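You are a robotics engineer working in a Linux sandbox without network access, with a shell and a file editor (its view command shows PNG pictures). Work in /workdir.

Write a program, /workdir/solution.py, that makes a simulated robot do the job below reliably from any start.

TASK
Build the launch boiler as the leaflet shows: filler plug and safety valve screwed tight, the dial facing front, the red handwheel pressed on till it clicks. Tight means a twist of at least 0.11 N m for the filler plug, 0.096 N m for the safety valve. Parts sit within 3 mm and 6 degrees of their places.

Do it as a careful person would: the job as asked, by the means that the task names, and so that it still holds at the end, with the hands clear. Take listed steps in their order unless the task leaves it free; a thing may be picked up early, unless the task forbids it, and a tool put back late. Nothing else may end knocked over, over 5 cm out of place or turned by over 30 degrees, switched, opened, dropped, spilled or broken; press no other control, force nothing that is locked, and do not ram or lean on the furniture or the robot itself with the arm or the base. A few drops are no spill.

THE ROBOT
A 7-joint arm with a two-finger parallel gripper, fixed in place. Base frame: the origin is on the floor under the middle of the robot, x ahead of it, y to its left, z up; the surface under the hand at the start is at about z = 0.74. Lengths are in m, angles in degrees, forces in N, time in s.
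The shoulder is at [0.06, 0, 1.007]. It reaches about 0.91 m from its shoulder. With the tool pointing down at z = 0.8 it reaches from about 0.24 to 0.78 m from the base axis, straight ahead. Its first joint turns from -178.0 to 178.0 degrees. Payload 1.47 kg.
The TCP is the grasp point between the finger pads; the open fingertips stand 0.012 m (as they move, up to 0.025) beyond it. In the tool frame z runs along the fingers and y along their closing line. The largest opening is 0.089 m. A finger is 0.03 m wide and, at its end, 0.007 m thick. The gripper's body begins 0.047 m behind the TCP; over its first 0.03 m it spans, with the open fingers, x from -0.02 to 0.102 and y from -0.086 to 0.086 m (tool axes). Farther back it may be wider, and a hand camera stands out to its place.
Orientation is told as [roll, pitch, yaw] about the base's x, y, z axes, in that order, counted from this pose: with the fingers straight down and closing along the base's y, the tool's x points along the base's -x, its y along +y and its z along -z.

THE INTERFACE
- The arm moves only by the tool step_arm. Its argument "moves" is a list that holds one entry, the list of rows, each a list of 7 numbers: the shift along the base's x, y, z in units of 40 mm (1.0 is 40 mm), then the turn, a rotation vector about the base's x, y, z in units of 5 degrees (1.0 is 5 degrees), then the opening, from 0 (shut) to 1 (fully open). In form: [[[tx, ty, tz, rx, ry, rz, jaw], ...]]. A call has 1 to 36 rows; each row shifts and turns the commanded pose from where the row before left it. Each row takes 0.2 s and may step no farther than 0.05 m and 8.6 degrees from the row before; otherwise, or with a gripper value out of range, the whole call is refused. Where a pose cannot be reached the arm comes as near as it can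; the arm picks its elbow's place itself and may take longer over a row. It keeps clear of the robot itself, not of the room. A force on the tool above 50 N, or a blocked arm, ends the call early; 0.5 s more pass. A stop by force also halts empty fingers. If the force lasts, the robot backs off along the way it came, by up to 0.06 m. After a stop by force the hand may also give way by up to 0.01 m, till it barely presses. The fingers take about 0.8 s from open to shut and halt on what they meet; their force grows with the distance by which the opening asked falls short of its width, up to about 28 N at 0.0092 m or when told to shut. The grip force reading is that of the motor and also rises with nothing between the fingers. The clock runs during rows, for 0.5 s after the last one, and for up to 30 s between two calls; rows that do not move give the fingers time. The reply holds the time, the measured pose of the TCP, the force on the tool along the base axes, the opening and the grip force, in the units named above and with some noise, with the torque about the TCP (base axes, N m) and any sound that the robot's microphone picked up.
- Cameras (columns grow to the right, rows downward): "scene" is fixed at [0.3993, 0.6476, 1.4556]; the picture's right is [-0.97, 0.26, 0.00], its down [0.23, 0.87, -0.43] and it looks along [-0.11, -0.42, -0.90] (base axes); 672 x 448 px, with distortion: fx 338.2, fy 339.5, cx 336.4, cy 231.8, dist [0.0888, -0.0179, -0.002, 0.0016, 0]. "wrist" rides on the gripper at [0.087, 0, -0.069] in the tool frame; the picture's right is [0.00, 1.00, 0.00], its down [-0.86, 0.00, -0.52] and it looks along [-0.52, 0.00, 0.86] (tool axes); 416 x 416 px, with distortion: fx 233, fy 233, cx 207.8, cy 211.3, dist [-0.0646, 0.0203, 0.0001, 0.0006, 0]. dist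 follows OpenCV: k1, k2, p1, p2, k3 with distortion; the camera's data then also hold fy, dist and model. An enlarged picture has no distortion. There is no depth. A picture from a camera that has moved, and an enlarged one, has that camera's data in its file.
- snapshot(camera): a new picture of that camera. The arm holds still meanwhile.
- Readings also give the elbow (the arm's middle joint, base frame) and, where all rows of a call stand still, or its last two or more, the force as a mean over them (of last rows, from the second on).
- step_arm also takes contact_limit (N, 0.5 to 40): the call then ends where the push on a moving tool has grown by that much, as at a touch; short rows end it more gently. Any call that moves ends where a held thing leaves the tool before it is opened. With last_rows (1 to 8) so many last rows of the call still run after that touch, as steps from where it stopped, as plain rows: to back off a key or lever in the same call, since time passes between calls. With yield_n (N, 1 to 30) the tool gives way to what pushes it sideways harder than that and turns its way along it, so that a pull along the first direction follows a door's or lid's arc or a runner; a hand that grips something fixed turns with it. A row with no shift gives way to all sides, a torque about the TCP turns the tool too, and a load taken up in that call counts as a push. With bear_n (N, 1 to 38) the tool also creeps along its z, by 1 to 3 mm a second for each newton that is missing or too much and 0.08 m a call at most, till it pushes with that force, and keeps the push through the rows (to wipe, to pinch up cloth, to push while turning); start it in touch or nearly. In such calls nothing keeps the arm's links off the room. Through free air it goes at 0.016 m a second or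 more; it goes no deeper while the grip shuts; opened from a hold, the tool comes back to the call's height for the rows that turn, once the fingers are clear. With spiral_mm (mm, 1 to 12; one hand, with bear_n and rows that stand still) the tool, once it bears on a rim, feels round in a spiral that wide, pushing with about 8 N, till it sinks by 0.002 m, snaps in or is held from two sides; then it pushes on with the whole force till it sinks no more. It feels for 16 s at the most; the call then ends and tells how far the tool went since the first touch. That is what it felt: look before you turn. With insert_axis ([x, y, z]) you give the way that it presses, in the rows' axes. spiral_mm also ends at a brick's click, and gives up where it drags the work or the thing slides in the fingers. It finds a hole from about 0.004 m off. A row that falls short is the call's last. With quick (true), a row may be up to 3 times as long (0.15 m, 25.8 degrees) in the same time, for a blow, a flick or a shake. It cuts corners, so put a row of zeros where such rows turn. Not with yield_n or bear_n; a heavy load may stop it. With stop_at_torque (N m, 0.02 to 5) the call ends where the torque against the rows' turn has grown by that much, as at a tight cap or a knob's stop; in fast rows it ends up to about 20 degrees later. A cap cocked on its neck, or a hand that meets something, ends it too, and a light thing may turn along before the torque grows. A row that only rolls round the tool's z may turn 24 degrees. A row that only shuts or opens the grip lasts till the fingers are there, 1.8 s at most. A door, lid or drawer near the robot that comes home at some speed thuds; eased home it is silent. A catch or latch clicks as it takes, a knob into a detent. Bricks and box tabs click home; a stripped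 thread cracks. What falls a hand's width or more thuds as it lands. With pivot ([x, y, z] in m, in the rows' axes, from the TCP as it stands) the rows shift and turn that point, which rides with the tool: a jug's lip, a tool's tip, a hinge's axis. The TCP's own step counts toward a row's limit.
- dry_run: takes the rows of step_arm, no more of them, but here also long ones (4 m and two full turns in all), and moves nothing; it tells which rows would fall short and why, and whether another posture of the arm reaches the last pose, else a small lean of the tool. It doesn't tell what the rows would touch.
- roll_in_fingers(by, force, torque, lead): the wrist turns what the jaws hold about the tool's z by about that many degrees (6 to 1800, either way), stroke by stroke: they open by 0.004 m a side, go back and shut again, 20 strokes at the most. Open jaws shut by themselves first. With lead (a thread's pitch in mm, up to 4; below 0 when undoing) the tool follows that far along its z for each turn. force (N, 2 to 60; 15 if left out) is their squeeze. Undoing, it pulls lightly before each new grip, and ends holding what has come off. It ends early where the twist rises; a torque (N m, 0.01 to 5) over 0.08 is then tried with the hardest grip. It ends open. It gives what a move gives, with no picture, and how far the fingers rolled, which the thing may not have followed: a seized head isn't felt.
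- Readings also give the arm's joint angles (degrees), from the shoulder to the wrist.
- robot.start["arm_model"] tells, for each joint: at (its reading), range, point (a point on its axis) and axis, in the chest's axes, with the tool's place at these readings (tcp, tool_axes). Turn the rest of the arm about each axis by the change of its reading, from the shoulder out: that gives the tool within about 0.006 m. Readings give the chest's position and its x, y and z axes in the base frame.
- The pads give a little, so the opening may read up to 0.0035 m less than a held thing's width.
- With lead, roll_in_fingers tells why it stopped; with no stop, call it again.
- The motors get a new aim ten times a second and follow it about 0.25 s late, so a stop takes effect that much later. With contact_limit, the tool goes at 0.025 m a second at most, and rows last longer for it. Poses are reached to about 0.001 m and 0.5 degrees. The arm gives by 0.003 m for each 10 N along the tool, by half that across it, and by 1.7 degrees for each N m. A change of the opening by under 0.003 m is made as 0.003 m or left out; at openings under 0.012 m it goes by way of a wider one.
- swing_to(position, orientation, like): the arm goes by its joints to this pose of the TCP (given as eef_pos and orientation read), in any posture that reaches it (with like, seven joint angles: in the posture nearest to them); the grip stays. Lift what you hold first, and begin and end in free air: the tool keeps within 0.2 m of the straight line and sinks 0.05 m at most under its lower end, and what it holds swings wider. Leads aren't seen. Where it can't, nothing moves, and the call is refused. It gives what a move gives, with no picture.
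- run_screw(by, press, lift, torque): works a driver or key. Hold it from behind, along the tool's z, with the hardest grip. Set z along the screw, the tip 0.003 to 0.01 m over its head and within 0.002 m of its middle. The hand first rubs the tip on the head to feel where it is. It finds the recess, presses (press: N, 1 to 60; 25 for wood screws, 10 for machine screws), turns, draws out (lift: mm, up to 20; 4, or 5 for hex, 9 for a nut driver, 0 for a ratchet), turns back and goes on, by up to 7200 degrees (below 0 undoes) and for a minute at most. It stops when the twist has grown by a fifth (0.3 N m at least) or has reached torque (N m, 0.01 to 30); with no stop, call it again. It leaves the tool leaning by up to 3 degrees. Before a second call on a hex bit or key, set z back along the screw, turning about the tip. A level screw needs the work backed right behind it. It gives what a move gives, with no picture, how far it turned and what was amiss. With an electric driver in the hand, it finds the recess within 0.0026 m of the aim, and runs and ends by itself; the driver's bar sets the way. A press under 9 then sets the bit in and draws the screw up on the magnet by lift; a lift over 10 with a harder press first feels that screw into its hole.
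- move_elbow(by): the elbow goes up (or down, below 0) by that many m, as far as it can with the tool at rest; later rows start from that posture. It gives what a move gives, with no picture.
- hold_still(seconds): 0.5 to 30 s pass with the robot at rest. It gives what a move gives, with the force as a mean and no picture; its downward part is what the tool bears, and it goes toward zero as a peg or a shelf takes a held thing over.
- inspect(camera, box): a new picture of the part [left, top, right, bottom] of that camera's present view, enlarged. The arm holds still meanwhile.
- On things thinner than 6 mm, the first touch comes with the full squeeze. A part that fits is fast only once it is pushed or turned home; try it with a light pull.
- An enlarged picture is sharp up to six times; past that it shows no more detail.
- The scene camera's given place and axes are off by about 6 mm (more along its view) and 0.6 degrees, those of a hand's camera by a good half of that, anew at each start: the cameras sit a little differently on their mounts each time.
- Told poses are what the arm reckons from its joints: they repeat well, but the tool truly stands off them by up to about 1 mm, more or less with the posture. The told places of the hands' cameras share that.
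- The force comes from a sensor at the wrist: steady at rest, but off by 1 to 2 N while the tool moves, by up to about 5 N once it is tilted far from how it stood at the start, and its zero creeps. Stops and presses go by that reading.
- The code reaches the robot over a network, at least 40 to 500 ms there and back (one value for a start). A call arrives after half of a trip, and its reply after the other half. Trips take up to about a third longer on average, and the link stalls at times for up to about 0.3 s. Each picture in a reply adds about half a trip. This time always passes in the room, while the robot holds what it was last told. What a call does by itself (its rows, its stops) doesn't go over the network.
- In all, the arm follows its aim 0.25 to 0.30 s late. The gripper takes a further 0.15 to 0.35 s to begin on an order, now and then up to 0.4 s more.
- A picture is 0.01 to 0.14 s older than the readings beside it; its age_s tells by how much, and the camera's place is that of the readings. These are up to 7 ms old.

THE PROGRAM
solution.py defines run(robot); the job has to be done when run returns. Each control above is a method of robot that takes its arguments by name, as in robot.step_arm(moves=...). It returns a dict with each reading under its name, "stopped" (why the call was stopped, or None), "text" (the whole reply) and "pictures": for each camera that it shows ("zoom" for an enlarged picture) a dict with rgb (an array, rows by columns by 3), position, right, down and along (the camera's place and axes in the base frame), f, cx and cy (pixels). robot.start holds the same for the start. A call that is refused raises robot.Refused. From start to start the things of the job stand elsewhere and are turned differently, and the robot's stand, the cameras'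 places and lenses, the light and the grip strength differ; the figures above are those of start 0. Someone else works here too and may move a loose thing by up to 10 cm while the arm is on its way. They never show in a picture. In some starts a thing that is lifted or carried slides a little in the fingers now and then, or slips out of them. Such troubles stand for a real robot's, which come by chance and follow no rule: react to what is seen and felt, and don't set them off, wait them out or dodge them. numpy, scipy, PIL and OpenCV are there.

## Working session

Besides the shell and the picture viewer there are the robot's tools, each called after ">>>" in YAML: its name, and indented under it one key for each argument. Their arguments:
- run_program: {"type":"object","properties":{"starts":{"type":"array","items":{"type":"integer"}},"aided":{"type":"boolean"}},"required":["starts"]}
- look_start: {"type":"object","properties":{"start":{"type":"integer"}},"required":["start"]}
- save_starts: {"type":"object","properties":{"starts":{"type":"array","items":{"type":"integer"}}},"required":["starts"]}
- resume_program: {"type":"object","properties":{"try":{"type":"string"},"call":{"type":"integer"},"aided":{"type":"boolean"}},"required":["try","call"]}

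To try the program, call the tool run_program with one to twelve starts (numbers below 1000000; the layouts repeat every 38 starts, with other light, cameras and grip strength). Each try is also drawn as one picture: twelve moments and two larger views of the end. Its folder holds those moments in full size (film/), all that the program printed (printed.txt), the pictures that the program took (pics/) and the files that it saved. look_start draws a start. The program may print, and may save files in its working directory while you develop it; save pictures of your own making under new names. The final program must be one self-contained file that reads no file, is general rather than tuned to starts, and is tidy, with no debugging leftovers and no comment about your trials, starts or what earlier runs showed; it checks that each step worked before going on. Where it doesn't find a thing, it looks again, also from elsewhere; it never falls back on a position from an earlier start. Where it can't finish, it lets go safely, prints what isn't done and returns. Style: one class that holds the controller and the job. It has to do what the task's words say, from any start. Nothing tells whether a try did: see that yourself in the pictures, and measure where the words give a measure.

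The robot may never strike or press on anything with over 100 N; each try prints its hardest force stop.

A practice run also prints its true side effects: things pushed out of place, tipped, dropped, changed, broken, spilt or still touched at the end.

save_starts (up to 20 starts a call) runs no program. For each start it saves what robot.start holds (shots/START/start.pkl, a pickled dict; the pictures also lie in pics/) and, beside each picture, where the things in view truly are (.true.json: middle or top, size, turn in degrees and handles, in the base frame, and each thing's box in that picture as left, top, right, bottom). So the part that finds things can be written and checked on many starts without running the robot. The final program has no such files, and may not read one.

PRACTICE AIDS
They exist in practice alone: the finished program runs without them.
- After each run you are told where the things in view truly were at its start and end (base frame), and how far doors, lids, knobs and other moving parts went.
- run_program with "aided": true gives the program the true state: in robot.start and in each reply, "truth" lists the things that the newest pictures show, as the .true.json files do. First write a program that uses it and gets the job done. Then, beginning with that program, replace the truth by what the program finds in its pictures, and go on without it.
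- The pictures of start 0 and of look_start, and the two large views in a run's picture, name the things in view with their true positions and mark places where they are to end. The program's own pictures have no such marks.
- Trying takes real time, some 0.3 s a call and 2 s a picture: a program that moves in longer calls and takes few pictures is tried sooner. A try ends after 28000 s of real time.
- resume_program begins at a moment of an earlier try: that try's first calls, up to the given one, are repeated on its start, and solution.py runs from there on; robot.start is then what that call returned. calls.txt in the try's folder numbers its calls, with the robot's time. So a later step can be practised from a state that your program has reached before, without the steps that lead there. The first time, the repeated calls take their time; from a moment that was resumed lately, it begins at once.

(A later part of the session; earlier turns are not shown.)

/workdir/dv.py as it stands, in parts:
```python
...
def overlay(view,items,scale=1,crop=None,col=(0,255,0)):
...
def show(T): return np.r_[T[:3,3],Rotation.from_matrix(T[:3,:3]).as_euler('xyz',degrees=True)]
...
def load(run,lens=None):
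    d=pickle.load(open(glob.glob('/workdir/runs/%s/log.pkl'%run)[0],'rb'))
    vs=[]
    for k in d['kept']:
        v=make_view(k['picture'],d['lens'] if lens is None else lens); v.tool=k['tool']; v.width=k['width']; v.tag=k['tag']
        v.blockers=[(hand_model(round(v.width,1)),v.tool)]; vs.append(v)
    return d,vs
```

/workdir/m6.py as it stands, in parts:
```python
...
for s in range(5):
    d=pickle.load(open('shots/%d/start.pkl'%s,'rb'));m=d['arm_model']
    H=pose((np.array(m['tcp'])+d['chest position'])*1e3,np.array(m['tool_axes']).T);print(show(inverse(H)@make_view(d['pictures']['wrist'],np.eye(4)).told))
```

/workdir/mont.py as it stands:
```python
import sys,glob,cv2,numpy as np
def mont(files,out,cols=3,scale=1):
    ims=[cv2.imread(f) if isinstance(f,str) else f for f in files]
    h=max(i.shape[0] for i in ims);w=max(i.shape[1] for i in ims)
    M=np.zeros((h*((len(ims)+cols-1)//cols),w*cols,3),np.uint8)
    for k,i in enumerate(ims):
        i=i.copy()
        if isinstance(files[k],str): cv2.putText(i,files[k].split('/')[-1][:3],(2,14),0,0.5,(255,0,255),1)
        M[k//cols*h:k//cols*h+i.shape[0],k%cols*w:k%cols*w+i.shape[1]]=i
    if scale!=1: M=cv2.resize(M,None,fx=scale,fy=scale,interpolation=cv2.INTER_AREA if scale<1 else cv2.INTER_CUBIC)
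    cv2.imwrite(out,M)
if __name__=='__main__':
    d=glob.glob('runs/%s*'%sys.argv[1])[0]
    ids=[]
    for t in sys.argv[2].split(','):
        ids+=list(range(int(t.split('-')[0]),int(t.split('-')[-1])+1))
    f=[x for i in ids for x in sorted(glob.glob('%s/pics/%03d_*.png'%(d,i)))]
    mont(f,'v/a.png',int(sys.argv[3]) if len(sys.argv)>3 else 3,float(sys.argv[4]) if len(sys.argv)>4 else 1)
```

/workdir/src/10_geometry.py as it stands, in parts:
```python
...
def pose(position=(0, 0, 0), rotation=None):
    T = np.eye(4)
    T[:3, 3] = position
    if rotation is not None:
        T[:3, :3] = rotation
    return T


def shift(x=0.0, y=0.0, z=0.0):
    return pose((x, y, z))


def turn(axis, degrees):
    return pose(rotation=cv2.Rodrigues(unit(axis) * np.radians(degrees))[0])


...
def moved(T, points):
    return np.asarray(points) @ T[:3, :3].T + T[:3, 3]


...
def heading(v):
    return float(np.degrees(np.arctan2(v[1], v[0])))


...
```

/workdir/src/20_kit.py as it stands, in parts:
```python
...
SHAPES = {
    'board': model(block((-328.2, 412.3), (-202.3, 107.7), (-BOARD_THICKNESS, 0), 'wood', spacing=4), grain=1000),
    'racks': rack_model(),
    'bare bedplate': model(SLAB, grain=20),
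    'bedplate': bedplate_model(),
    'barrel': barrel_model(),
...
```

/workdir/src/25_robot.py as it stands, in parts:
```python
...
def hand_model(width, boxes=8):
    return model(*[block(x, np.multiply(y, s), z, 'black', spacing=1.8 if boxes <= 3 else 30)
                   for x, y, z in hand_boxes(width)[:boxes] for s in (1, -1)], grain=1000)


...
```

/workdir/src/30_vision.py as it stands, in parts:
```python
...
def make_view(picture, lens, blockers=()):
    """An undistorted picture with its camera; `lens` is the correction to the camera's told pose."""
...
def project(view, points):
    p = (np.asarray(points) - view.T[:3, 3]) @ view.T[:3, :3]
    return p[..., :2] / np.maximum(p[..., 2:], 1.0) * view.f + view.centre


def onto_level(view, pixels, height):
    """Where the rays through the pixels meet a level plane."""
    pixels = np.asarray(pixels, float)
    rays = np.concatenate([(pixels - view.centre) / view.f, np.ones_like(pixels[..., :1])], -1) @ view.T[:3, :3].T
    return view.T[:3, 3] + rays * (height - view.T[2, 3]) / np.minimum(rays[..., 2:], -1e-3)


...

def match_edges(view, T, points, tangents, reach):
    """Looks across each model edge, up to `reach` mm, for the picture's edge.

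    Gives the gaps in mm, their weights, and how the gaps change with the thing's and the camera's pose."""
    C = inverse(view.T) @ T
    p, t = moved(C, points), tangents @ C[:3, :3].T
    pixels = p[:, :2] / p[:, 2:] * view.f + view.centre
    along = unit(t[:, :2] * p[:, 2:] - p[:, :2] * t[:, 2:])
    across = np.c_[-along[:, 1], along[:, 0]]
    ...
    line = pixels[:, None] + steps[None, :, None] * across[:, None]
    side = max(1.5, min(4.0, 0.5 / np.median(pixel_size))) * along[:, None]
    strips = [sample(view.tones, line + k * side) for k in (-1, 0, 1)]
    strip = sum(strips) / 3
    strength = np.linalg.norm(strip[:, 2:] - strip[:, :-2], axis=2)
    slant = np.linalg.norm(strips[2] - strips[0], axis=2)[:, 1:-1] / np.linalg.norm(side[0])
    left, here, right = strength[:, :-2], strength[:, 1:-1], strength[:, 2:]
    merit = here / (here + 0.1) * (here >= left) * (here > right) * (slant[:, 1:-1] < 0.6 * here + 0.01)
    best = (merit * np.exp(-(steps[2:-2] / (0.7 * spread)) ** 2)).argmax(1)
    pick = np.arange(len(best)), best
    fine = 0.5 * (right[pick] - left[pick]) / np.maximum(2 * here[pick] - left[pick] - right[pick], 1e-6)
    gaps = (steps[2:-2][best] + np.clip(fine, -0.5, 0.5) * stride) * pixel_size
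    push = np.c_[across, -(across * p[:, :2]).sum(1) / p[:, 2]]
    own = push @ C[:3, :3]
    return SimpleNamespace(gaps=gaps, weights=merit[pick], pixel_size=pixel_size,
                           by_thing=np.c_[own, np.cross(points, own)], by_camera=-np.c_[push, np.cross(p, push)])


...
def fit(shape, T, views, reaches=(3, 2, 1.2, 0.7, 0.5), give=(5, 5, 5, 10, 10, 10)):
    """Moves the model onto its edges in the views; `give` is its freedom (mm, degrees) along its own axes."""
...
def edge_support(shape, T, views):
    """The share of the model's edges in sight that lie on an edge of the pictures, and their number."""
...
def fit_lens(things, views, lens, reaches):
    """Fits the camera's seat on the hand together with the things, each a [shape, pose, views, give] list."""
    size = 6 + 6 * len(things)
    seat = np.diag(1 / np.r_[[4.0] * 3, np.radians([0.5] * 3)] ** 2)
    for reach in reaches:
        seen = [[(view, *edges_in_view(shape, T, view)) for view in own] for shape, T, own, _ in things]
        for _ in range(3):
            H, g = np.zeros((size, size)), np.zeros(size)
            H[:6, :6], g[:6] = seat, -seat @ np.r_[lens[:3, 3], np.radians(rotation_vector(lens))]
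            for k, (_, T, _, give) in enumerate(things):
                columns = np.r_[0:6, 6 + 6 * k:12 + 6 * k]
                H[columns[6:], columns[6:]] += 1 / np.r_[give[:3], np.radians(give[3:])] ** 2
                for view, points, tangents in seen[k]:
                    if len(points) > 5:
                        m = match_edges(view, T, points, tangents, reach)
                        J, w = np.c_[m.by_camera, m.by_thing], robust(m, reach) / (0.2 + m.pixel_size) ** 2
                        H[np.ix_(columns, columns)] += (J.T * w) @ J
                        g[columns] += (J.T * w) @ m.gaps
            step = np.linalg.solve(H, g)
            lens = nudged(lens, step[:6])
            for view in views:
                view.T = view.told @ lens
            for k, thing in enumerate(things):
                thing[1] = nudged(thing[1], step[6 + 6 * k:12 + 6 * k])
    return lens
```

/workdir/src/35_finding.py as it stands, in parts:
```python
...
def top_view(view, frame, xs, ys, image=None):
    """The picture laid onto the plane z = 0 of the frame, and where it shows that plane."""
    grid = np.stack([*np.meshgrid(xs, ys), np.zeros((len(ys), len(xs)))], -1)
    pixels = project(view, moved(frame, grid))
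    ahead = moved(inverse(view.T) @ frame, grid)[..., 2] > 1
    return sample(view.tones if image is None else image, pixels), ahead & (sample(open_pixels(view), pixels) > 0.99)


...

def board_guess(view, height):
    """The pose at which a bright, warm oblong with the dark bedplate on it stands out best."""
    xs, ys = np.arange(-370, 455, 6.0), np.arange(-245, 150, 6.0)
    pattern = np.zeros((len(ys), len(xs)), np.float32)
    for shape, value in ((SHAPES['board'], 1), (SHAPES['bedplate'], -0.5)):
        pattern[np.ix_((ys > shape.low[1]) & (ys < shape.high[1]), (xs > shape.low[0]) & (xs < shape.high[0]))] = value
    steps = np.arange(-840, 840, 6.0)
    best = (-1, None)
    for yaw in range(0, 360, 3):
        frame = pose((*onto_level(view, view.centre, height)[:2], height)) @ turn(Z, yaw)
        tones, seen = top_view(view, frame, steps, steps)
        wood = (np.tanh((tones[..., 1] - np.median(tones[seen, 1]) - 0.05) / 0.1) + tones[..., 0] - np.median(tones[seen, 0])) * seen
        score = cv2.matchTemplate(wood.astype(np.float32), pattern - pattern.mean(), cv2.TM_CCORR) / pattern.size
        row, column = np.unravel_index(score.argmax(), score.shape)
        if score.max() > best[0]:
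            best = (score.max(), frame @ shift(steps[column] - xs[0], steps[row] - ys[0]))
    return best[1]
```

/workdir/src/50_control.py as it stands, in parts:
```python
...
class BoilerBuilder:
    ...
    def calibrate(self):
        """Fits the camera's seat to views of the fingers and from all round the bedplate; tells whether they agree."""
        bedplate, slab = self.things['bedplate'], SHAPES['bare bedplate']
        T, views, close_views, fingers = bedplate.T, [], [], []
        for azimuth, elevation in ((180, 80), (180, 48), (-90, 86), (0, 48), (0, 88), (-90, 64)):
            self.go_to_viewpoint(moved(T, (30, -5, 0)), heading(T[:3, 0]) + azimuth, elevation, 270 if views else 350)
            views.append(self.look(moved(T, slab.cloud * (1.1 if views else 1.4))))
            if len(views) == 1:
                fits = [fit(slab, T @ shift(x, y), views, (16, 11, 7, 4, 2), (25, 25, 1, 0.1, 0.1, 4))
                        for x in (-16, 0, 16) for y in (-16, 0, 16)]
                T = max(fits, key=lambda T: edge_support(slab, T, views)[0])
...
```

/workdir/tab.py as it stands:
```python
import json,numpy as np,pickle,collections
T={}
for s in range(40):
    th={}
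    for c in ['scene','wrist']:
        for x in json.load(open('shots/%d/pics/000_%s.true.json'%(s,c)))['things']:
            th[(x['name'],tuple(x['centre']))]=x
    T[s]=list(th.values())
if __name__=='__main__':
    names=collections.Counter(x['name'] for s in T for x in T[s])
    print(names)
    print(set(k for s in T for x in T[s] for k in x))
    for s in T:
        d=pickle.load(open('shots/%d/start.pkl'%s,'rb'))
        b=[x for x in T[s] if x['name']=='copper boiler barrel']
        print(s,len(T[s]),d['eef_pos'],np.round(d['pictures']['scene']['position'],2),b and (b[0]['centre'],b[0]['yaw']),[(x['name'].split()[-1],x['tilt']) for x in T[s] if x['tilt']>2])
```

>>> run_program:
  starts: [2,5,7,31]

```text
start 2: the program ran to its end; ended at 65 s after 57 calls; force stops 0; side effects: none; picture: runs/012_start2/film.png
truly, at the start (base frame, m): spirit burner middle [0.12, 0.479, 0.76], turned 150.0 degrees; ceramic wick middle [0.214, 0.436, 0.76], turned 126.0 degrees; black boiler saddle middle [0.324, 0.642, 0.781], turned -45.0 degrees; pierced side shield middle [0.163, 0.601, 0.777], turned -45.0 degrees; ceramic wick middle [0.274, 0.595, 0.76], turned 35.0 degrees; black boiler saddle middle [0.283, 0.683, 0.781], turned -45.0 degrees; pierced side shield middle [0.199, 0.638, 0.777], turned -45.0 degrees; copper boiler barrel middle [0.335, 0.367, 0.793], turned -45.0 degrees; brass steam dome middle [0.79, 0.337, 0.754], turned 120.0 degrees; pressure dial middle [0.603, 0.274, 0.778], turned -45.0 degrees; black funnel middle [0.53, 0.204, 0.792], turned 81.0 degrees; copper funnel top middle [0.598, 0.358, 0.762], turned 155.0 degrees; oil separator middle [0.262, 0.757, 0.783], turned -49.0 degrees; black separator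 top middle [0.45, 0.23, 0.765], turned 179.0 degrees; copper exhaust bend middle [0.5, 0.175, 0.777], turned -45.0 degrees; filler plug middle [0.559, 0.318, 0.765], turned -45.0 degrees
truly, at the end (base frame, m): spirit burner middle [0.12, 0.479, 0.76], turned 150.0 degrees; ceramic wick middle [0.214, 0.436, 0.76], turned 126.0 degrees; black boiler saddle middle [0.324, 0.642, 0.781], turned -45.0 degrees; pierced side shield middle [0.163, 0.601, 0.777], turned -45.0 degrees; ceramic wick middle [0.274, 0.595, 0.76], turned 35.0 degrees; black boiler saddle middle [0.283, 0.683, 0.781], turned -45.0 degrees; pierced side shield middle [0.199, 0.638, 0.777], turned -45.0 degrees; copper boiler barrel middle [0.335, 0.367, 0.793], turned -45.0 degrees; copper funnel top middle [0.598, 0.358, 0.762], turned 155.0 degrees; oil separator middle [0.262, 0.757, 0.783], turned -49.0 degrees; yellow duster middle [0.193, 0.908, 0.753], its own corners [[0.167, 0.775, 0.741], [0.317, 0.933, 0.741], [0.204, 1.04, 0.741], [0.063, 0.897, 0.741]], 40% lying open; grey boiler bedplate middle [0.437, 0.472, 0.763], turned -45.0 degrees; launch boiler board middle [0.403, 0.438, 0.76], turned -45.0 degrees
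lens [-1.5  7.4  0.1] [ 0.33 -0.05  0.03] [406.8 501.1 764.2] [0.7  0.8  0.73]

start 5: the program ran to its end; ended at 164 s after 116 calls; force stops 0; side effects: none; picture: runs/012_start5/film.png
truly, at the start (base frame, m): spirit burner middle [0.063, 0.645, 0.76], turned -114.0 degrees; ceramic wick middle [0.313, 0.764, 0.748], turned 75.0 degrees; black boiler saddle middle [0.324, 0.642, 0.781], turned -45.0 degrees; pierced side shield middle [0.163, 0.601, 0.777], turned -45.0 degrees; ceramic wick middle [0.126, 0.542, 0.76], turned -134.0 degrees; black boiler saddle middle [0.283, 0.683, 0.781], turned -45.0 degrees; pierced side shield middle [0.199, 0.638, 0.777], turned -45.0 degrees; copper boiler barrel middle [0.335, 0.367, 0.793], turned -45.0 degrees; brass steam dome middle [0.564, 0.22, 0.773], turned 125.0 degrees; pressure dial middle [0.603, 0.274, 0.778], turned -45.0 degrees; black funnel middle [0.618, 0.362, 0.792], turned -90.0 degrees; copper funnel top middle [0.715, 0.415, 0.75], turned -5.0 degrees; oil separator middle [0.205, 0.75, 0.783], turned -74.0 degrees; black separator top middle [0.585, 0.491, 0.759], turned -124.0 degrees; copper exhaust bend middle [0.5, 0.175, 0.777], turned -45.0 degrees; filler plug middle [0.526, 0.299, 0.763], turned 120.0 degrees
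truly, at the end (base frame, m): spirit burner middle [0.063, 0.645, 0.76], turned -114.0 degrees; ceramic wick middle [0.313, 0.764, 0.748], turned 75.0 degrees; black boiler saddle middle [0.324, 0.642, 0.781], turned -45.0 degrees; pierced side shield middle [0.163, 0.601, 0.777], turned -45.0 degrees; ceramic wick middle [0.126, 0.542, 0.76], turned -134.0 degrees; black boiler saddle middle [0.283, 0.683, 0.781], turned -45.0 degrees; pierced side shield middle [0.199, 0.638, 0.777], turned -45.0 degrees; copper boiler barrel middle [0.335, 0.367, 0.793], turned -45.0 degrees; brass steam dome middle [0.564, 0.22, 0.773], turned 125.0 degrees; pressure dial middle [0.603, 0.274, 0.778], turned -45.0 degrees; black funnel middle [0.618, 0.362, 0.792], turned -90.0 degrees; copper funnel top middle [0.715, 0.415, 0.75], turned -5.0 degrees; oil separator middle [0.205, 0.75, 0.783], turned -74.0 degrees; black separator top middle [0.585, 0.491, 0.759], turned -124.0 degrees; copper exhaust bend middle [0.5, 0.175, 0.777], turned -45.0 degrees; filler plug middle [0.526, 0.299, 0.763], turned 120.0 degrees
lens [-1.3 -3.6  3.7] [-0.1   0.47 -1.25] [406.1 507.2 766.4] [0.39 0.39 0.41]
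lens [ 0.6 -4.5  4.7] [-0.29  0.26 -0.22] [406.6 505.6 764.7] [0.43 0.41 0.5 ]
lens [ 3.8 -2.2  8. ] [-0.18  0.1   0.31] [407.2 501.8 763.8] [0.7  0.82 0.73]

start 7: the program ran to its end; ended at 89 s after 58 calls; force stops 0; side effects: none; picture: runs/012_start7/film.png
truly, at the start (base frame, m): spirit burner middle [0.309, 0.279, 0.764], turned 163.0 degrees; ceramic wick middle [0.334, 0.172, 0.76], turned -55.0 degrees; black boiler saddle middle [0.533, 0.225, 0.781], turned -90.0 degrees; pierced side shield middle [0.39, 0.31, 0.777], turned -90.0 degrees; ceramic wick middle [0.612, 0.349, 0.748], turned 89.0 degrees; black boiler saddle middle [0.533, 0.283, 0.781], turned -90.0 degrees; pierced side shield middle [0.442, 0.31, 0.777], turned -90.0 degrees; copper boiler barrel middle [0.347, 0.023, 0.793], turned -90.0 degrees; brass steam dome middle [0.375, -0.262, 0.773], turned 146.0 degrees; pressure dial middle [0.47, -0.233, 0.778], turned -90.0 degrees; black funnel middle [0.557, -0.157, 0.792], turned -40.0 degrees; copper funnel top middle [0.587, -0.225, 0.762], turned -61.0 degrees; oil separator middle [0.56, 0.443, 0.759], turned 164.0 degrees; black separator top middle [0.315, -0.155, 0.765], turned 137.0 degrees; copper exhaust bend middle [0.327, -0.23, 0.777], turned -90.0 degrees; filler plug middle [0.501, -0.147, 0.763], turned -51.0 degrees
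truly, at the end (base frame, m): spirit burner middle [0.309, 0.279, 0.764], turned 163.0 degrees; ceramic wick middle [0.334, 0.172, 0.76], turned -55.0 degrees; black boiler saddle middle [0.533, 0.225, 0.781], turned -90.0 degrees; pierced side shield middle [0.39, 0.31, 0.777], turned -90.0 degrees; ceramic wick middle [0.612, 0.349, 0.748], turned 89.0 degrees; black boiler saddle middle [0.533, 0.283, 0.781], turned -90.0 degrees; pierced side shield middle [0.442, 0.31, 0.777], turned -90.0 degrees; copper boiler barrel middle [0.347, 0.023, 0.793], turned -90.0 degrees; brass steam dome middle [0.375, -0.262, 0.773], turned 146.0 degrees; pressure dial middle [0.47, -0.233, 0.778], turned -90.0 degrees; black funnel middle [0.557, -0.157, 0.792], turned -40.0 degrees; copper funnel top middle [0.587, -0.225, 0.762], turned -61.0 degrees; oil separator middle [0.56, 0.443, 0.759], turned 164.0 degrees; black separator top middle [0.315, -0.155, 0.765], turned 137.0 degrees; copper exhaust bend middle [0.327, -0.23, 0.777], turned -90.0 degrees; filler plug middle [0.501, -0.147, 0.763], turned -51.0 degrees
lens [1.8 4.1 0.5] [0.27 0.01 0.3 ] [493.8  66.3 764.4] [0.74 0.75 0.67]

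start 31: the program ran to its end; ended at 71 s after 58 calls; force stops 0; side effects: none; picture: runs/012_start31/film.png
truly, at the start (base frame, m): spirit burner middle [0.393, 0.263, 0.764], turned -154.0 degrees; ceramic wick middle [0.482, 0.213, 0.76], turned 60.0 degrees; black boiler saddle middle [0.633, 0.275, 0.781], turned -90.0 degrees; pierced side shield middle [0.49, 0.36, 0.777], turned -90.0 degrees; ceramic wick middle [0.706, 0.449, 0.748], turned 41.0 degrees; black boiler saddle middle [0.633, 0.333, 0.781], turned -90.0 degrees; pierced side shield middle [0.542, 0.36, 0.777], turned -90.0 degrees; copper boiler barrel middle [0.447, 0.073, 0.793], turned -90.0 degrees; brass steam dome middle [0.746, -0.242, 0.754], turned -83.0 degrees; pressure dial middle [0.57, -0.183, 0.778], turned -90.0 degrees; black funnel middle [0.752, -0.183, 0.753], turned 84.0 degrees; copper funnel top middle [0.681, 0.059, 0.762], turned -14.0 degrees; oil separator middle [0.412, 0.497, 0.758], turned 180.0 degrees; black separator top middle [0.379, -0.081, 0.759], turned -107.0 degrees; copper exhaust bend middle [0.427, -0.18, 0.777], turned -90.0 degrees; filler plug middle [0.57, -0.12, 0.765], turned -90.0 degrees
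truly, at the end (base frame, m): spirit burner middle [0.393, 0.263, 0.764], turned -154.0 degrees; ceramic wick middle [0.482, 0.213, 0.76], turned 60.0 degrees; black boiler saddle middle [0.633, 0.275, 0.781], turned -90.0 degrees; pierced side shield middle [0.49, 0.36, 0.777], turned -90.0 degrees; ceramic wick middle [0.706, 0.449, 0.748], turned 41.0 degrees; black boiler saddle middle [0.633, 0.333, 0.781], turned -90.0 degrees; pierced side shield middle [0.542, 0.36, 0.777], turned -90.0 degrees; copper boiler barrel middle [0.447, 0.073, 0.793], turned -90.0 degrees; brass steam dome middle [0.746, -0.242, 0.754], turned -83.0 degrees; pressure dial middle [0.57, -0.183, 0.778], turned -90.0 degrees; black funnel middle [0.752, -0.183, 0.753], turned 84.0 degrees; copper funnel top middle [0.681, 0.059, 0.762], turned -14.0 degrees; oil separator middle [0.412, 0.497, 0.758], turned 180.0 degrees; black separator top middle [0.379, -0.081, 0.759], turned -107.0 degrees; copper exhaust bend middle [0.427, -0.18, 0.777], turned -90.0 degrees; filler plug middle [0.57, -0.12, 0.765], turned -90.0 degrees
lens [ 0.3 -1.7 -5.2] [0.52 0.17 0.04] [593.3 117.4 762.2] [0.54 0.77 0.63]
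```

```bash
cd /workdir && cat > t1.py <<'E'
from dv import *
d,vs=load('012_start5'); vs=[v for v in vs if v.tag=='sweep']
B=d['things']['board']
print([v.size for v in vs],[v.f for v in vs])
mont([overlay(v,[(SHAPES['board'],B)]) for v in vs],'v/a.png',3,0.62)
E
python3 t1.py
```

```text
[array([802, 799]), array([802, 799]), array([801, 798]), array([804, 800]), array([803, 799]), array([788, 783])] [492.7, 490.4, 495.4, 495.4, 492.7, 593.3]
```

View /workdir/v/a.png

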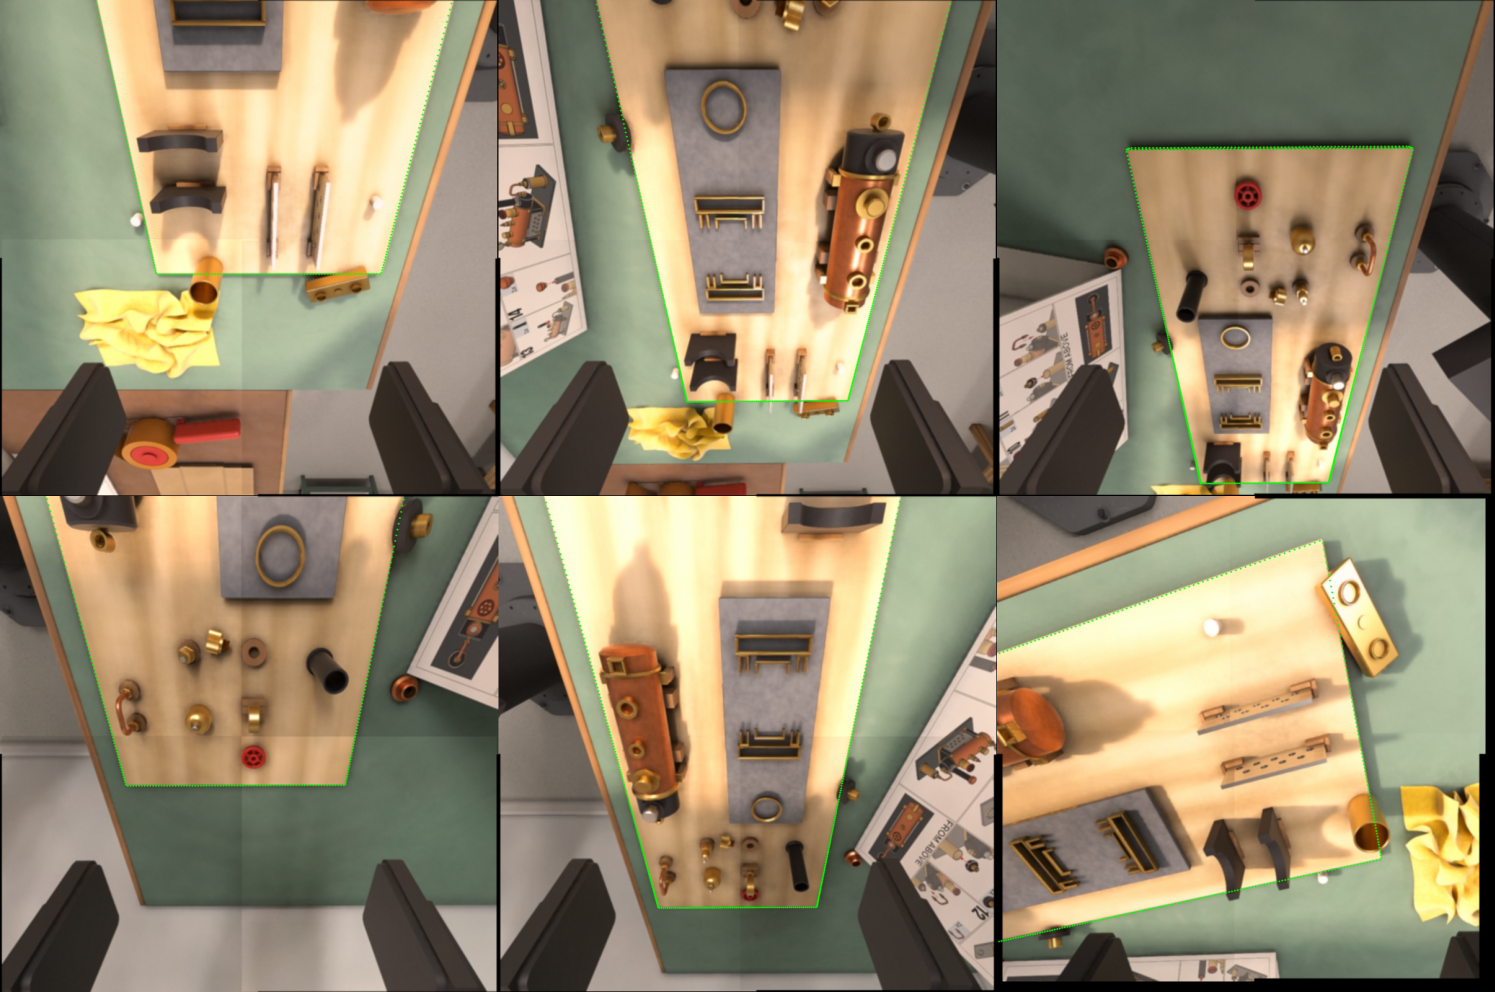

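```bash
cd /workdir && cat > t1.py <<'E'
from dv import *
from tab import T as TR
import collections
print(collections.Counter(x['name'] for s in TR for x in TR[s]))
for s in TR:
    for x in TR[s]:
        if 'leaf' in x['name'] or 'board' in x['name'] or 'wheel' in x['name']: print(s,x)
ims=[]
for s in (0,1,3,4,8,9,12,13,20,21,28,35):
    ims.append(cv2.imread('shots/%d/pics/000_scene.png'%s))
mont(ims,'v/a.png',3,0.7)
E
python3 t1.py | cut -c1-400 | head -30
```

```text
Counter({'ceramic wick': 80, 'black boiler saddle': 80, 'pierced side shield': 80, 'spirit burner': 40, 'copper boiler barrel': 40, 'brass steam dome': 40, 'pressure dial': 40, 'black funnel': 40, 'copper funnel top': 40, 'oil separator': 40, 'black separator top': 40, 'copper exhaust bend': 40, 'filler plug': 40})
```

View /workdir/v/a.png

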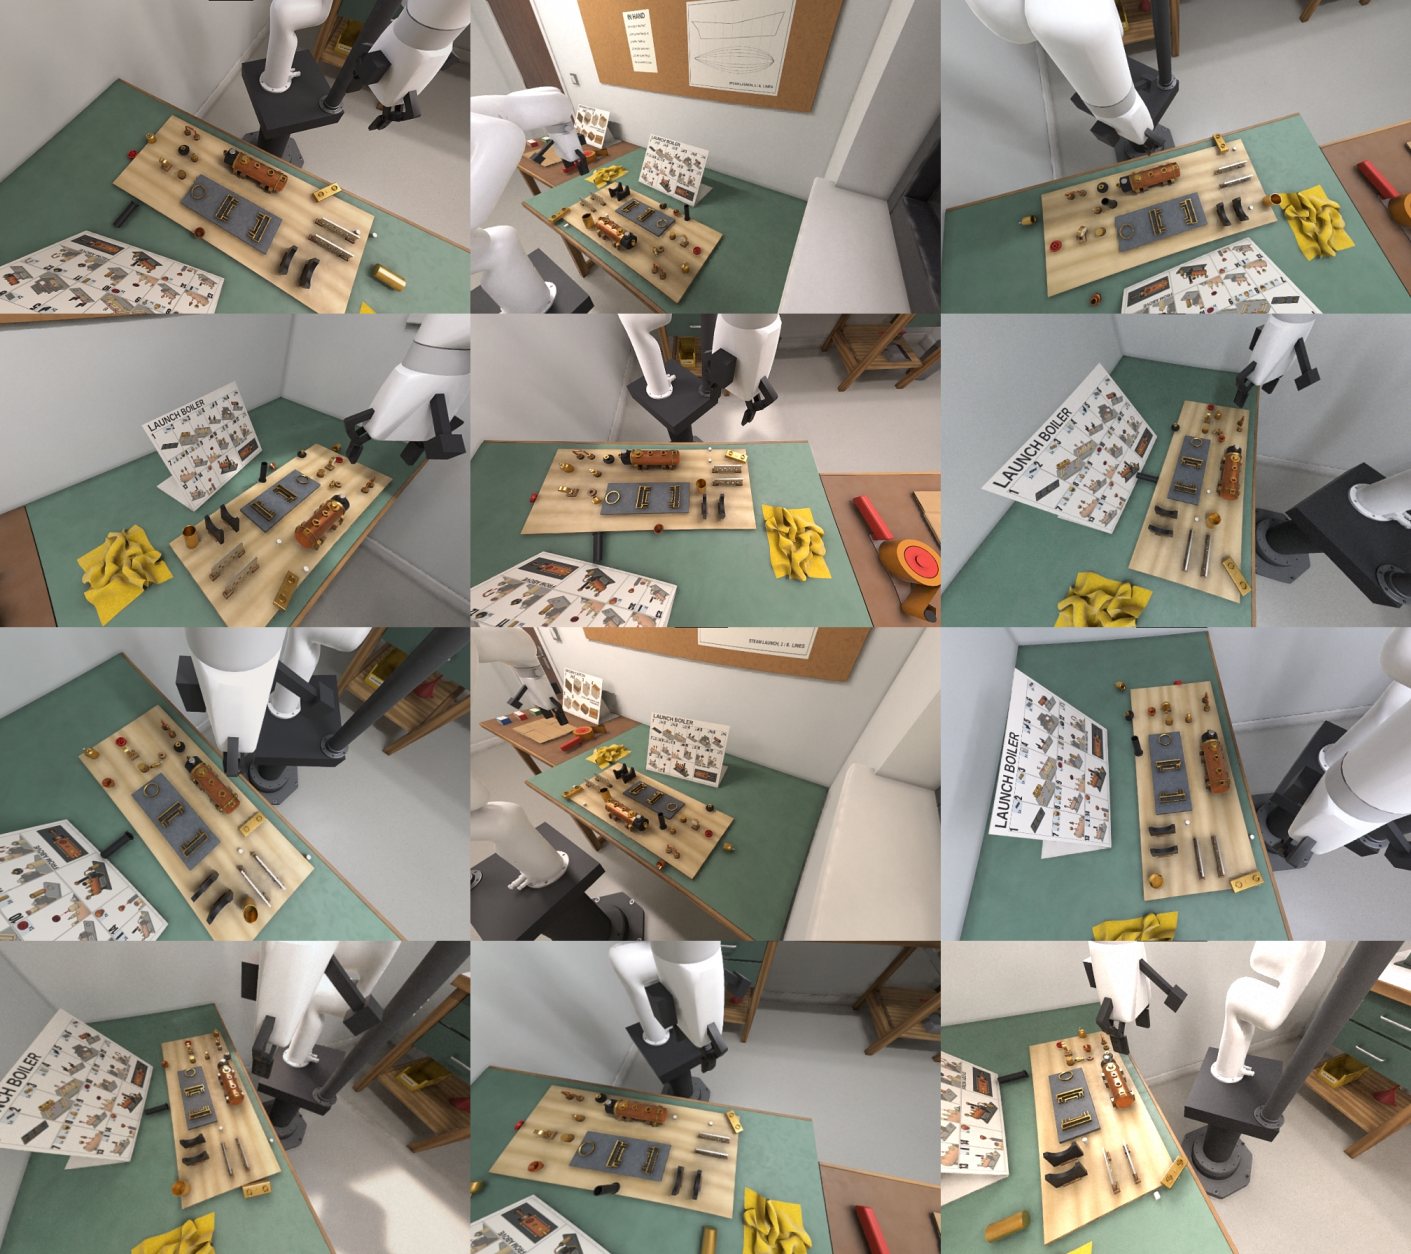

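```bash
cd /workdir && cat > m10.py <<'E'
from dv import *
from scipy.optimize import least_squares
# corners in the montage (scale .7, 470x314 cells): BL, BR, TR, TL
obs={4:[(199,511),(261,454),(236,381),(141,425)],9:[(1112,533),(1157,428),(1103,363),(981,488)],13:[(645,771),(722,787),(730,722),(653,712)],1:[(639,185),(699,206),(712,149),(650,134)],20:[(1110,847),(1110,731),(1018,669),(989,833)]}
order=[0,1,3,4,8,9,12,13,20,21,28,35]
for s,c in obs.items():
    k=order.index(s); u=(np.array(c,float)-(k%3*470.4,k//3*313.6))/0.7
    p=pickle.load(open('shots/%d/start.pkl'%s,'rb'))['pictures']['scene']
    K=np.array([[p['f'],0,p['cx']],[0,p.get('fy',p['f']),p['cy']],[0,0,1]])
    n=cv2.undistortPoints(u[:,None],K,np.array(p['dist']))[:,0]; v=make_view(p,np.eye(4)); u=n*v.f+v.centre
    def pts(x): return moved(pose((x[0],x[1],740))@turn(Z,x[2])@turn(X,-x[5]),[(-x[3]/2,0,0),(x[3]/2,0,0),(x[3]/2,0,x[4]),(-x[3]/2,0,x[4])])
    b=onto_level(v,u[:2],740)
    r=least_squares(lambda x:(project(v,pts(x))-u).ravel(),[*b.mean(0)[:2],heading(b[1]-b[0]),300,300,20])
    print(s,r.x,np.abs(r.fun).max())
E
python3 m10.py
```

```text
4 [628.58 545.03 -33.31 392.02 299.47  30.4 ] 3.022638232659517
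9 [558.18 618.01 -47.82 465.13 297.01  35.78] 3.201512147734661
13 [689.65 -89.59 -72.94 424.76 317.79  37.89] 2.3690270670948053
1 [689.93   9.05 -85.5  412.95 308.29  29.14] 0.6802042723069803
20 [602.98 510.44 -45.3  418.95 303.54  30.96] 0.9917573433931466
```

```bash
cd /workdir && python3 - <<'E'
s=open('src/30_vision.py').read()
s=s.replace('''    best = (merit * np.exp(-(steps[2:-2] / (0.7 * spread)) ** 2)).argmax(1)
''','''    off = steps[2:-2] if reach < 2.5 else 2.5 * (steps[2:-2] - (across @ common_shift(merit, across) * stride)[:, None])
    best = (merit * np.exp(-(off / (0.7 * spread)) ** 2)).argmax(1)
''')
s=s.replace('''def match_edges(''','''def common_shift(merit, across):
    """The one shift in the picture, in steps of the search lines, that brings most of the model onto edges."""
    half = merit.shape[1] // 2
    shifts = np.mgrid[-half:half + 1, -half:half + 1].reshape(2, -1).T
    shifts = shifts[np.linalg.norm(shifts, axis=1) <= half]
    some = slice(None, None, 1 + len(merit) // 250)
    wide = cv2.GaussianBlur(cv2.dilate(merit[some].astype(np.float32) ** 2, np.ones((1, 3))), (5, 1), 0)
    total = np.take_along_axis(wide, np.rint(across[some] @ shifts.T).astype(int) + half, 1).mean(0)
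    return shifts[(total * (1 - 0.1 * (shifts ** 2).sum(1) / half ** 2)).argmax()]


def match_edges(''')
open('src/30_vision.py','w').write(s)
E
cat > t1.py <<'E'
from dv import *
sh=SHAPES['bedplate']; slab=SHAPES['bare bedplate']
for run in ('012_start2','012_start5','012_start7','012_start31'):
    d,vs=load(run,np.eye(4)); vs=[v for v in vs if v.tag=='cal']
    ks=[0] if len(vs)==14 else [0,15,30]
    for k in ks:
        t=time.time()
        views=vs[k:k+12:2]; close=vs[k+1:k+12:2]; fingers=[]
        for v in vs[k+12:k+14]:
            v.blockers=[]; fingers.append([hand_model(round(v.width,1),3),v.tool,[v],(1e-3,)*6])
        every=vs[k:k+14]
        lens=fit_lens(fingers,every,np.eye(4),(10,7,5,3,2,1))
        print(run,show(lens),[round(float(edge_support(*f[:3])[0]),2) for f in fingers])
        T=d['things']['bedplate']@shift(15,-17); T[2,3]=764
        T=fit(slab,T,views[:1],(30,15,6,3),(25,25,.01,.01,.01,4))
        th=[[sh,T,views+close,(8,8,.01,.01,.01,3)]]+fingers
        lens=fit_lens(th,every,lens,(7,5,3)); th[0][3]=(8,8,8,.01,.01,3)
        lens=fit_lens(th,every,lens,(2.5,1.5,1,.7,.5))
        print('    ',show(lens),show(th[0][1]),[round(float(edge_support(*f[:3])[0]),2) for f in th],round(time.time()-t,1))
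E
python3 t1.py
```

```text
012_start2 [-1.51  7.7   0.09  0.48 -0.04  0.02] [0.79, 0.73]
     [-1.48  7.59 -0.37  0.36 -0.05  0.02] [406.87 501.11 764.72  -0.01  -0.08 -44.95] [0.74, 0.81, 0.68] 0.9
012_start5 [ 4.05  1.65  1.77 -0.17 -0.05  0.26] [0.54, 0.51]
     [ 3.69  0.39  3.   -0.62  0.17  0.32] [400.71 509.47 764.17   0.03  -0.06 -45.16] [0.27, 0.57, 0.52] 0.9
012_start5 [ 4.22  1.84  1.51 -0.08 -0.14  0.25] [0.53, 0.52]
     [ 3.53 -0.69  5.87  0.04  0.19  0.16] [407.14 501.71 764.69   0.03  -0.03 -44.8 ] [0.67, 0.62, 0.57] 1.0
012_start5 [ 4.31  2.08  1.25 -0.1  -0.22  0.22] [0.54, 0.51]
     [ 3.72 -0.81  6.13 -0.01  0.13  0.27] [407.1  501.85 764.68   0.04  -0.05 -44.93] [0.67, 0.66, 0.6] 1.1
012_start7 [ 1.53  3.49  1.43  0.01 -0.01 -0.06] [0.82, 0.74]
     [1.31 3.92 1.15 0.32 0.14 0.05] [493.52  40.19 763.76   0.06  -0.05 -90.03] [0.24, 0.82, 0.72] 1.0
012_start31 [ 0.54 -2.34 -4.    0.54  0.22  0.34] [0.65, 0.62]
     [ 0.49 -1.99 -5.07  0.32  0.15  0.15] [593.42  89.66 762.19  -0.01  -0.13 -89.94] [0.23, 0.79, 0.63] 0.9
```

```bash
cd /workdir && python3 - <<'E'
s=open('src/35_finding.py').read()
i=s.index('def board_guess')
s=s[:i]+'''def board_guess(view, near, span, yaws, step):
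    """The pose near the given one at which the bright, warm board with the dark bedplate on it stands out best."""
    xs, ys = np.arange(-370, 455, step), np.arange(-245, 150, step)
    pattern = np.zeros((len(ys), len(xs)), np.float32)
    for shape, value in ((SHAPES['board'], 1), (SHAPES['bedplate'], -0.5)):
        pattern[np.ix_((ys > shape.low[1]) & (ys < shape.high[1]), (xs > shape.low[0]) & (xs < shape.high[0]))] = value
    best = (-np.inf, None)
    for yaw in yaws:
        frame = near @ turn(Z, yaw)
        tones, seen = top_view(view, frame, *(np.arange(v[0] - span, v[-1] + span, step) for v in (xs, ys)))
        tones = tones - np.median(tones[seen], axis=0)
        wood = (np.tanh((tones[..., 1] - 0.05) / 0.1) + tones[..., 0]) * seen
        score = cv2.matchTemplate(wood.astype(np.float32), pattern - pattern.mean(), cv2.TM_CCORR)
        row, column = np.unravel_index(score.argmax(), score.shape)
        if score.max() > best[0]:
            best = (score.max(), frame @ shift(column * step - span, row * step - span))
    return best[1]
'''
open('src/35_finding.py','w').write(s)
E
cat > t1.py <<'E'
from dv import *
sh=SHAPES['bedplate']; slab=SHAPES['bare bedplate']
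for run in ('012_start2','012_start5','012_start7','012_start31'):
    d,vs=load(run,np.eye(4)); vs=[v for v in vs if v.tag=='cal']
    ks=[0] if len(vs)==14 else [0,15,30]
    for k in ks:
        t=time.time()
        views=vs[k:k+12:2]; close=vs[k+1:k+12:2]; fingers=[]
        for v in vs[k+12:k+14]:
            v.blockers=[]; fingers.append([hand_model(round(v.width,1),3),v.tool,[v],(1e-3,)*6])
        every=vs[k:k+14]
        c=[]
        for z in (-9,-6,-3,0,3,6,9):
            lens=fit_lens(fingers,every,shift(z=z),(8,4,2.5,1.5,1,.7))
            c.append((sum(edge_support(*f[:3])[0] for f in fingers),lens))
        lens=max(c,key=lambda c:c[0])[1]
        for v in every: v.T=v.told@lens
        print(run,show(lens),np.round([a[0] for a in c],2))
        T=d['things']['bedplate']@shift(15,-17); T[2,3]=764
        T=board_guess(views[0],T,45,np.arange(-4,4.1,1),2.0); print('    ',show(T))
        th=[[sh,T,views+close,(8,8,.01,.01,.01,3)]]+fingers
        lens=fit_lens(th,every,lens,(7,5,3)); th[0][3]=(8,8,8,.01,.01,3)
        lens=fit_lens(th,every,lens,(2.5,1.5,1,.7,.5))
        print('    ',show(lens),show(th[0][1]),[round(float(edge_support(*f[:3])[0]),2) for f in th],round(time.time()-t,1))
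E
python3 - <<'E'
s=open('/workdir/src/30_vision.py').read()
s=s.replace('''    size = 6 + 6 * len(things)
''','''    size = 6 + 6 * len(things)
    for view in views:
        view.T = view.told @ lens
''')
open('/workdir/src/30_vision.py','w').write(s)
E
python3 t1.py
```

```text
012_start2 [-1.5   7.27  0.27  0.26 -0.05  0.01] [0.93 1.12 1.48 1.46 1.38 1.19 1.05]
     [406.5  498.32 764.01   0.01   0.01 -43.96]
     [-1.47  7.59 -0.37  0.36 -0.05  0.02] [406.87 501.11 764.72  -0.    -0.07 -44.95] [0.74, 0.81, 0.68] 1.5
012_start5 [ 3.81 -2.13  8.28 -0.02  0.1   0.32] [0.73 0.8  0.92 1.03 1.1  1.51 1.5 ]
     [408.61 500.41 764.02   0.02   0.08 -44.96]
     [ 3.69 -2.22  7.94 -0.19  0.14  0.28] [407.19 501.67 763.82   0.03  -0.01 -44.9 ] [0.68, 0.79, 0.73] 1.5
012_start5 [ 3.89 -2.22  8.21 -0.06  0.05  0.28] [0.78 0.87 0.95 1.04 1.11 1.54 1.54]
     [408.61 500.41 764.02   0.02   0.08 -44.96]
     [ 3.64 -2.17  7.77 -0.15  0.15  0.21] [407.17 501.77 763.95   0.03  -0.   -44.86] [0.7, 0.81, 0.71] 1.6
012_start5 [ 3.84 -2.05  8.28  0.03  0.07  0.29] [0.73 0.82 0.93 1.05 1.09 1.53 1.53]
     [408.61 500.41 764.02   0.02   0.08 -44.96]
     [ 3.77 -2.13  7.88 -0.16  0.11  0.28] [407.17 501.85 763.89   0.03   0.   -44.93] [0.7, 0.81, 0.73] 1.7
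012_start7 [ 1.45  3.11  1.58 -0.16  0.02 -0.03] [1.06 1.05 1.3  1.53 1.53 1.28 1.18]
     [493.81  66.25 764.02   0.05   0.03 -90.36]
     [ 1.98  4.06  0.37  0.27 -0.02  0.36] [493.85  66.3  764.47   0.06  -0.07 -90.43] [0.75, 0.65, 0.67] 1.6
012_start31 [ 0.77 -1.3  -6.15  0.32  0.08  0.29] [1.33 1.54 1.42 1.24 1.16 1.11 0.72]
     [593.08 117.66 763.98  -0.    -0.09 -88.81]
     [ 0.45 -0.65 -6.8   0.65  0.15  0.12] [593.29 116.82 764.92   0.01  -0.11 -89.91] [0.63, 0.81, 0.73] 1.5
```

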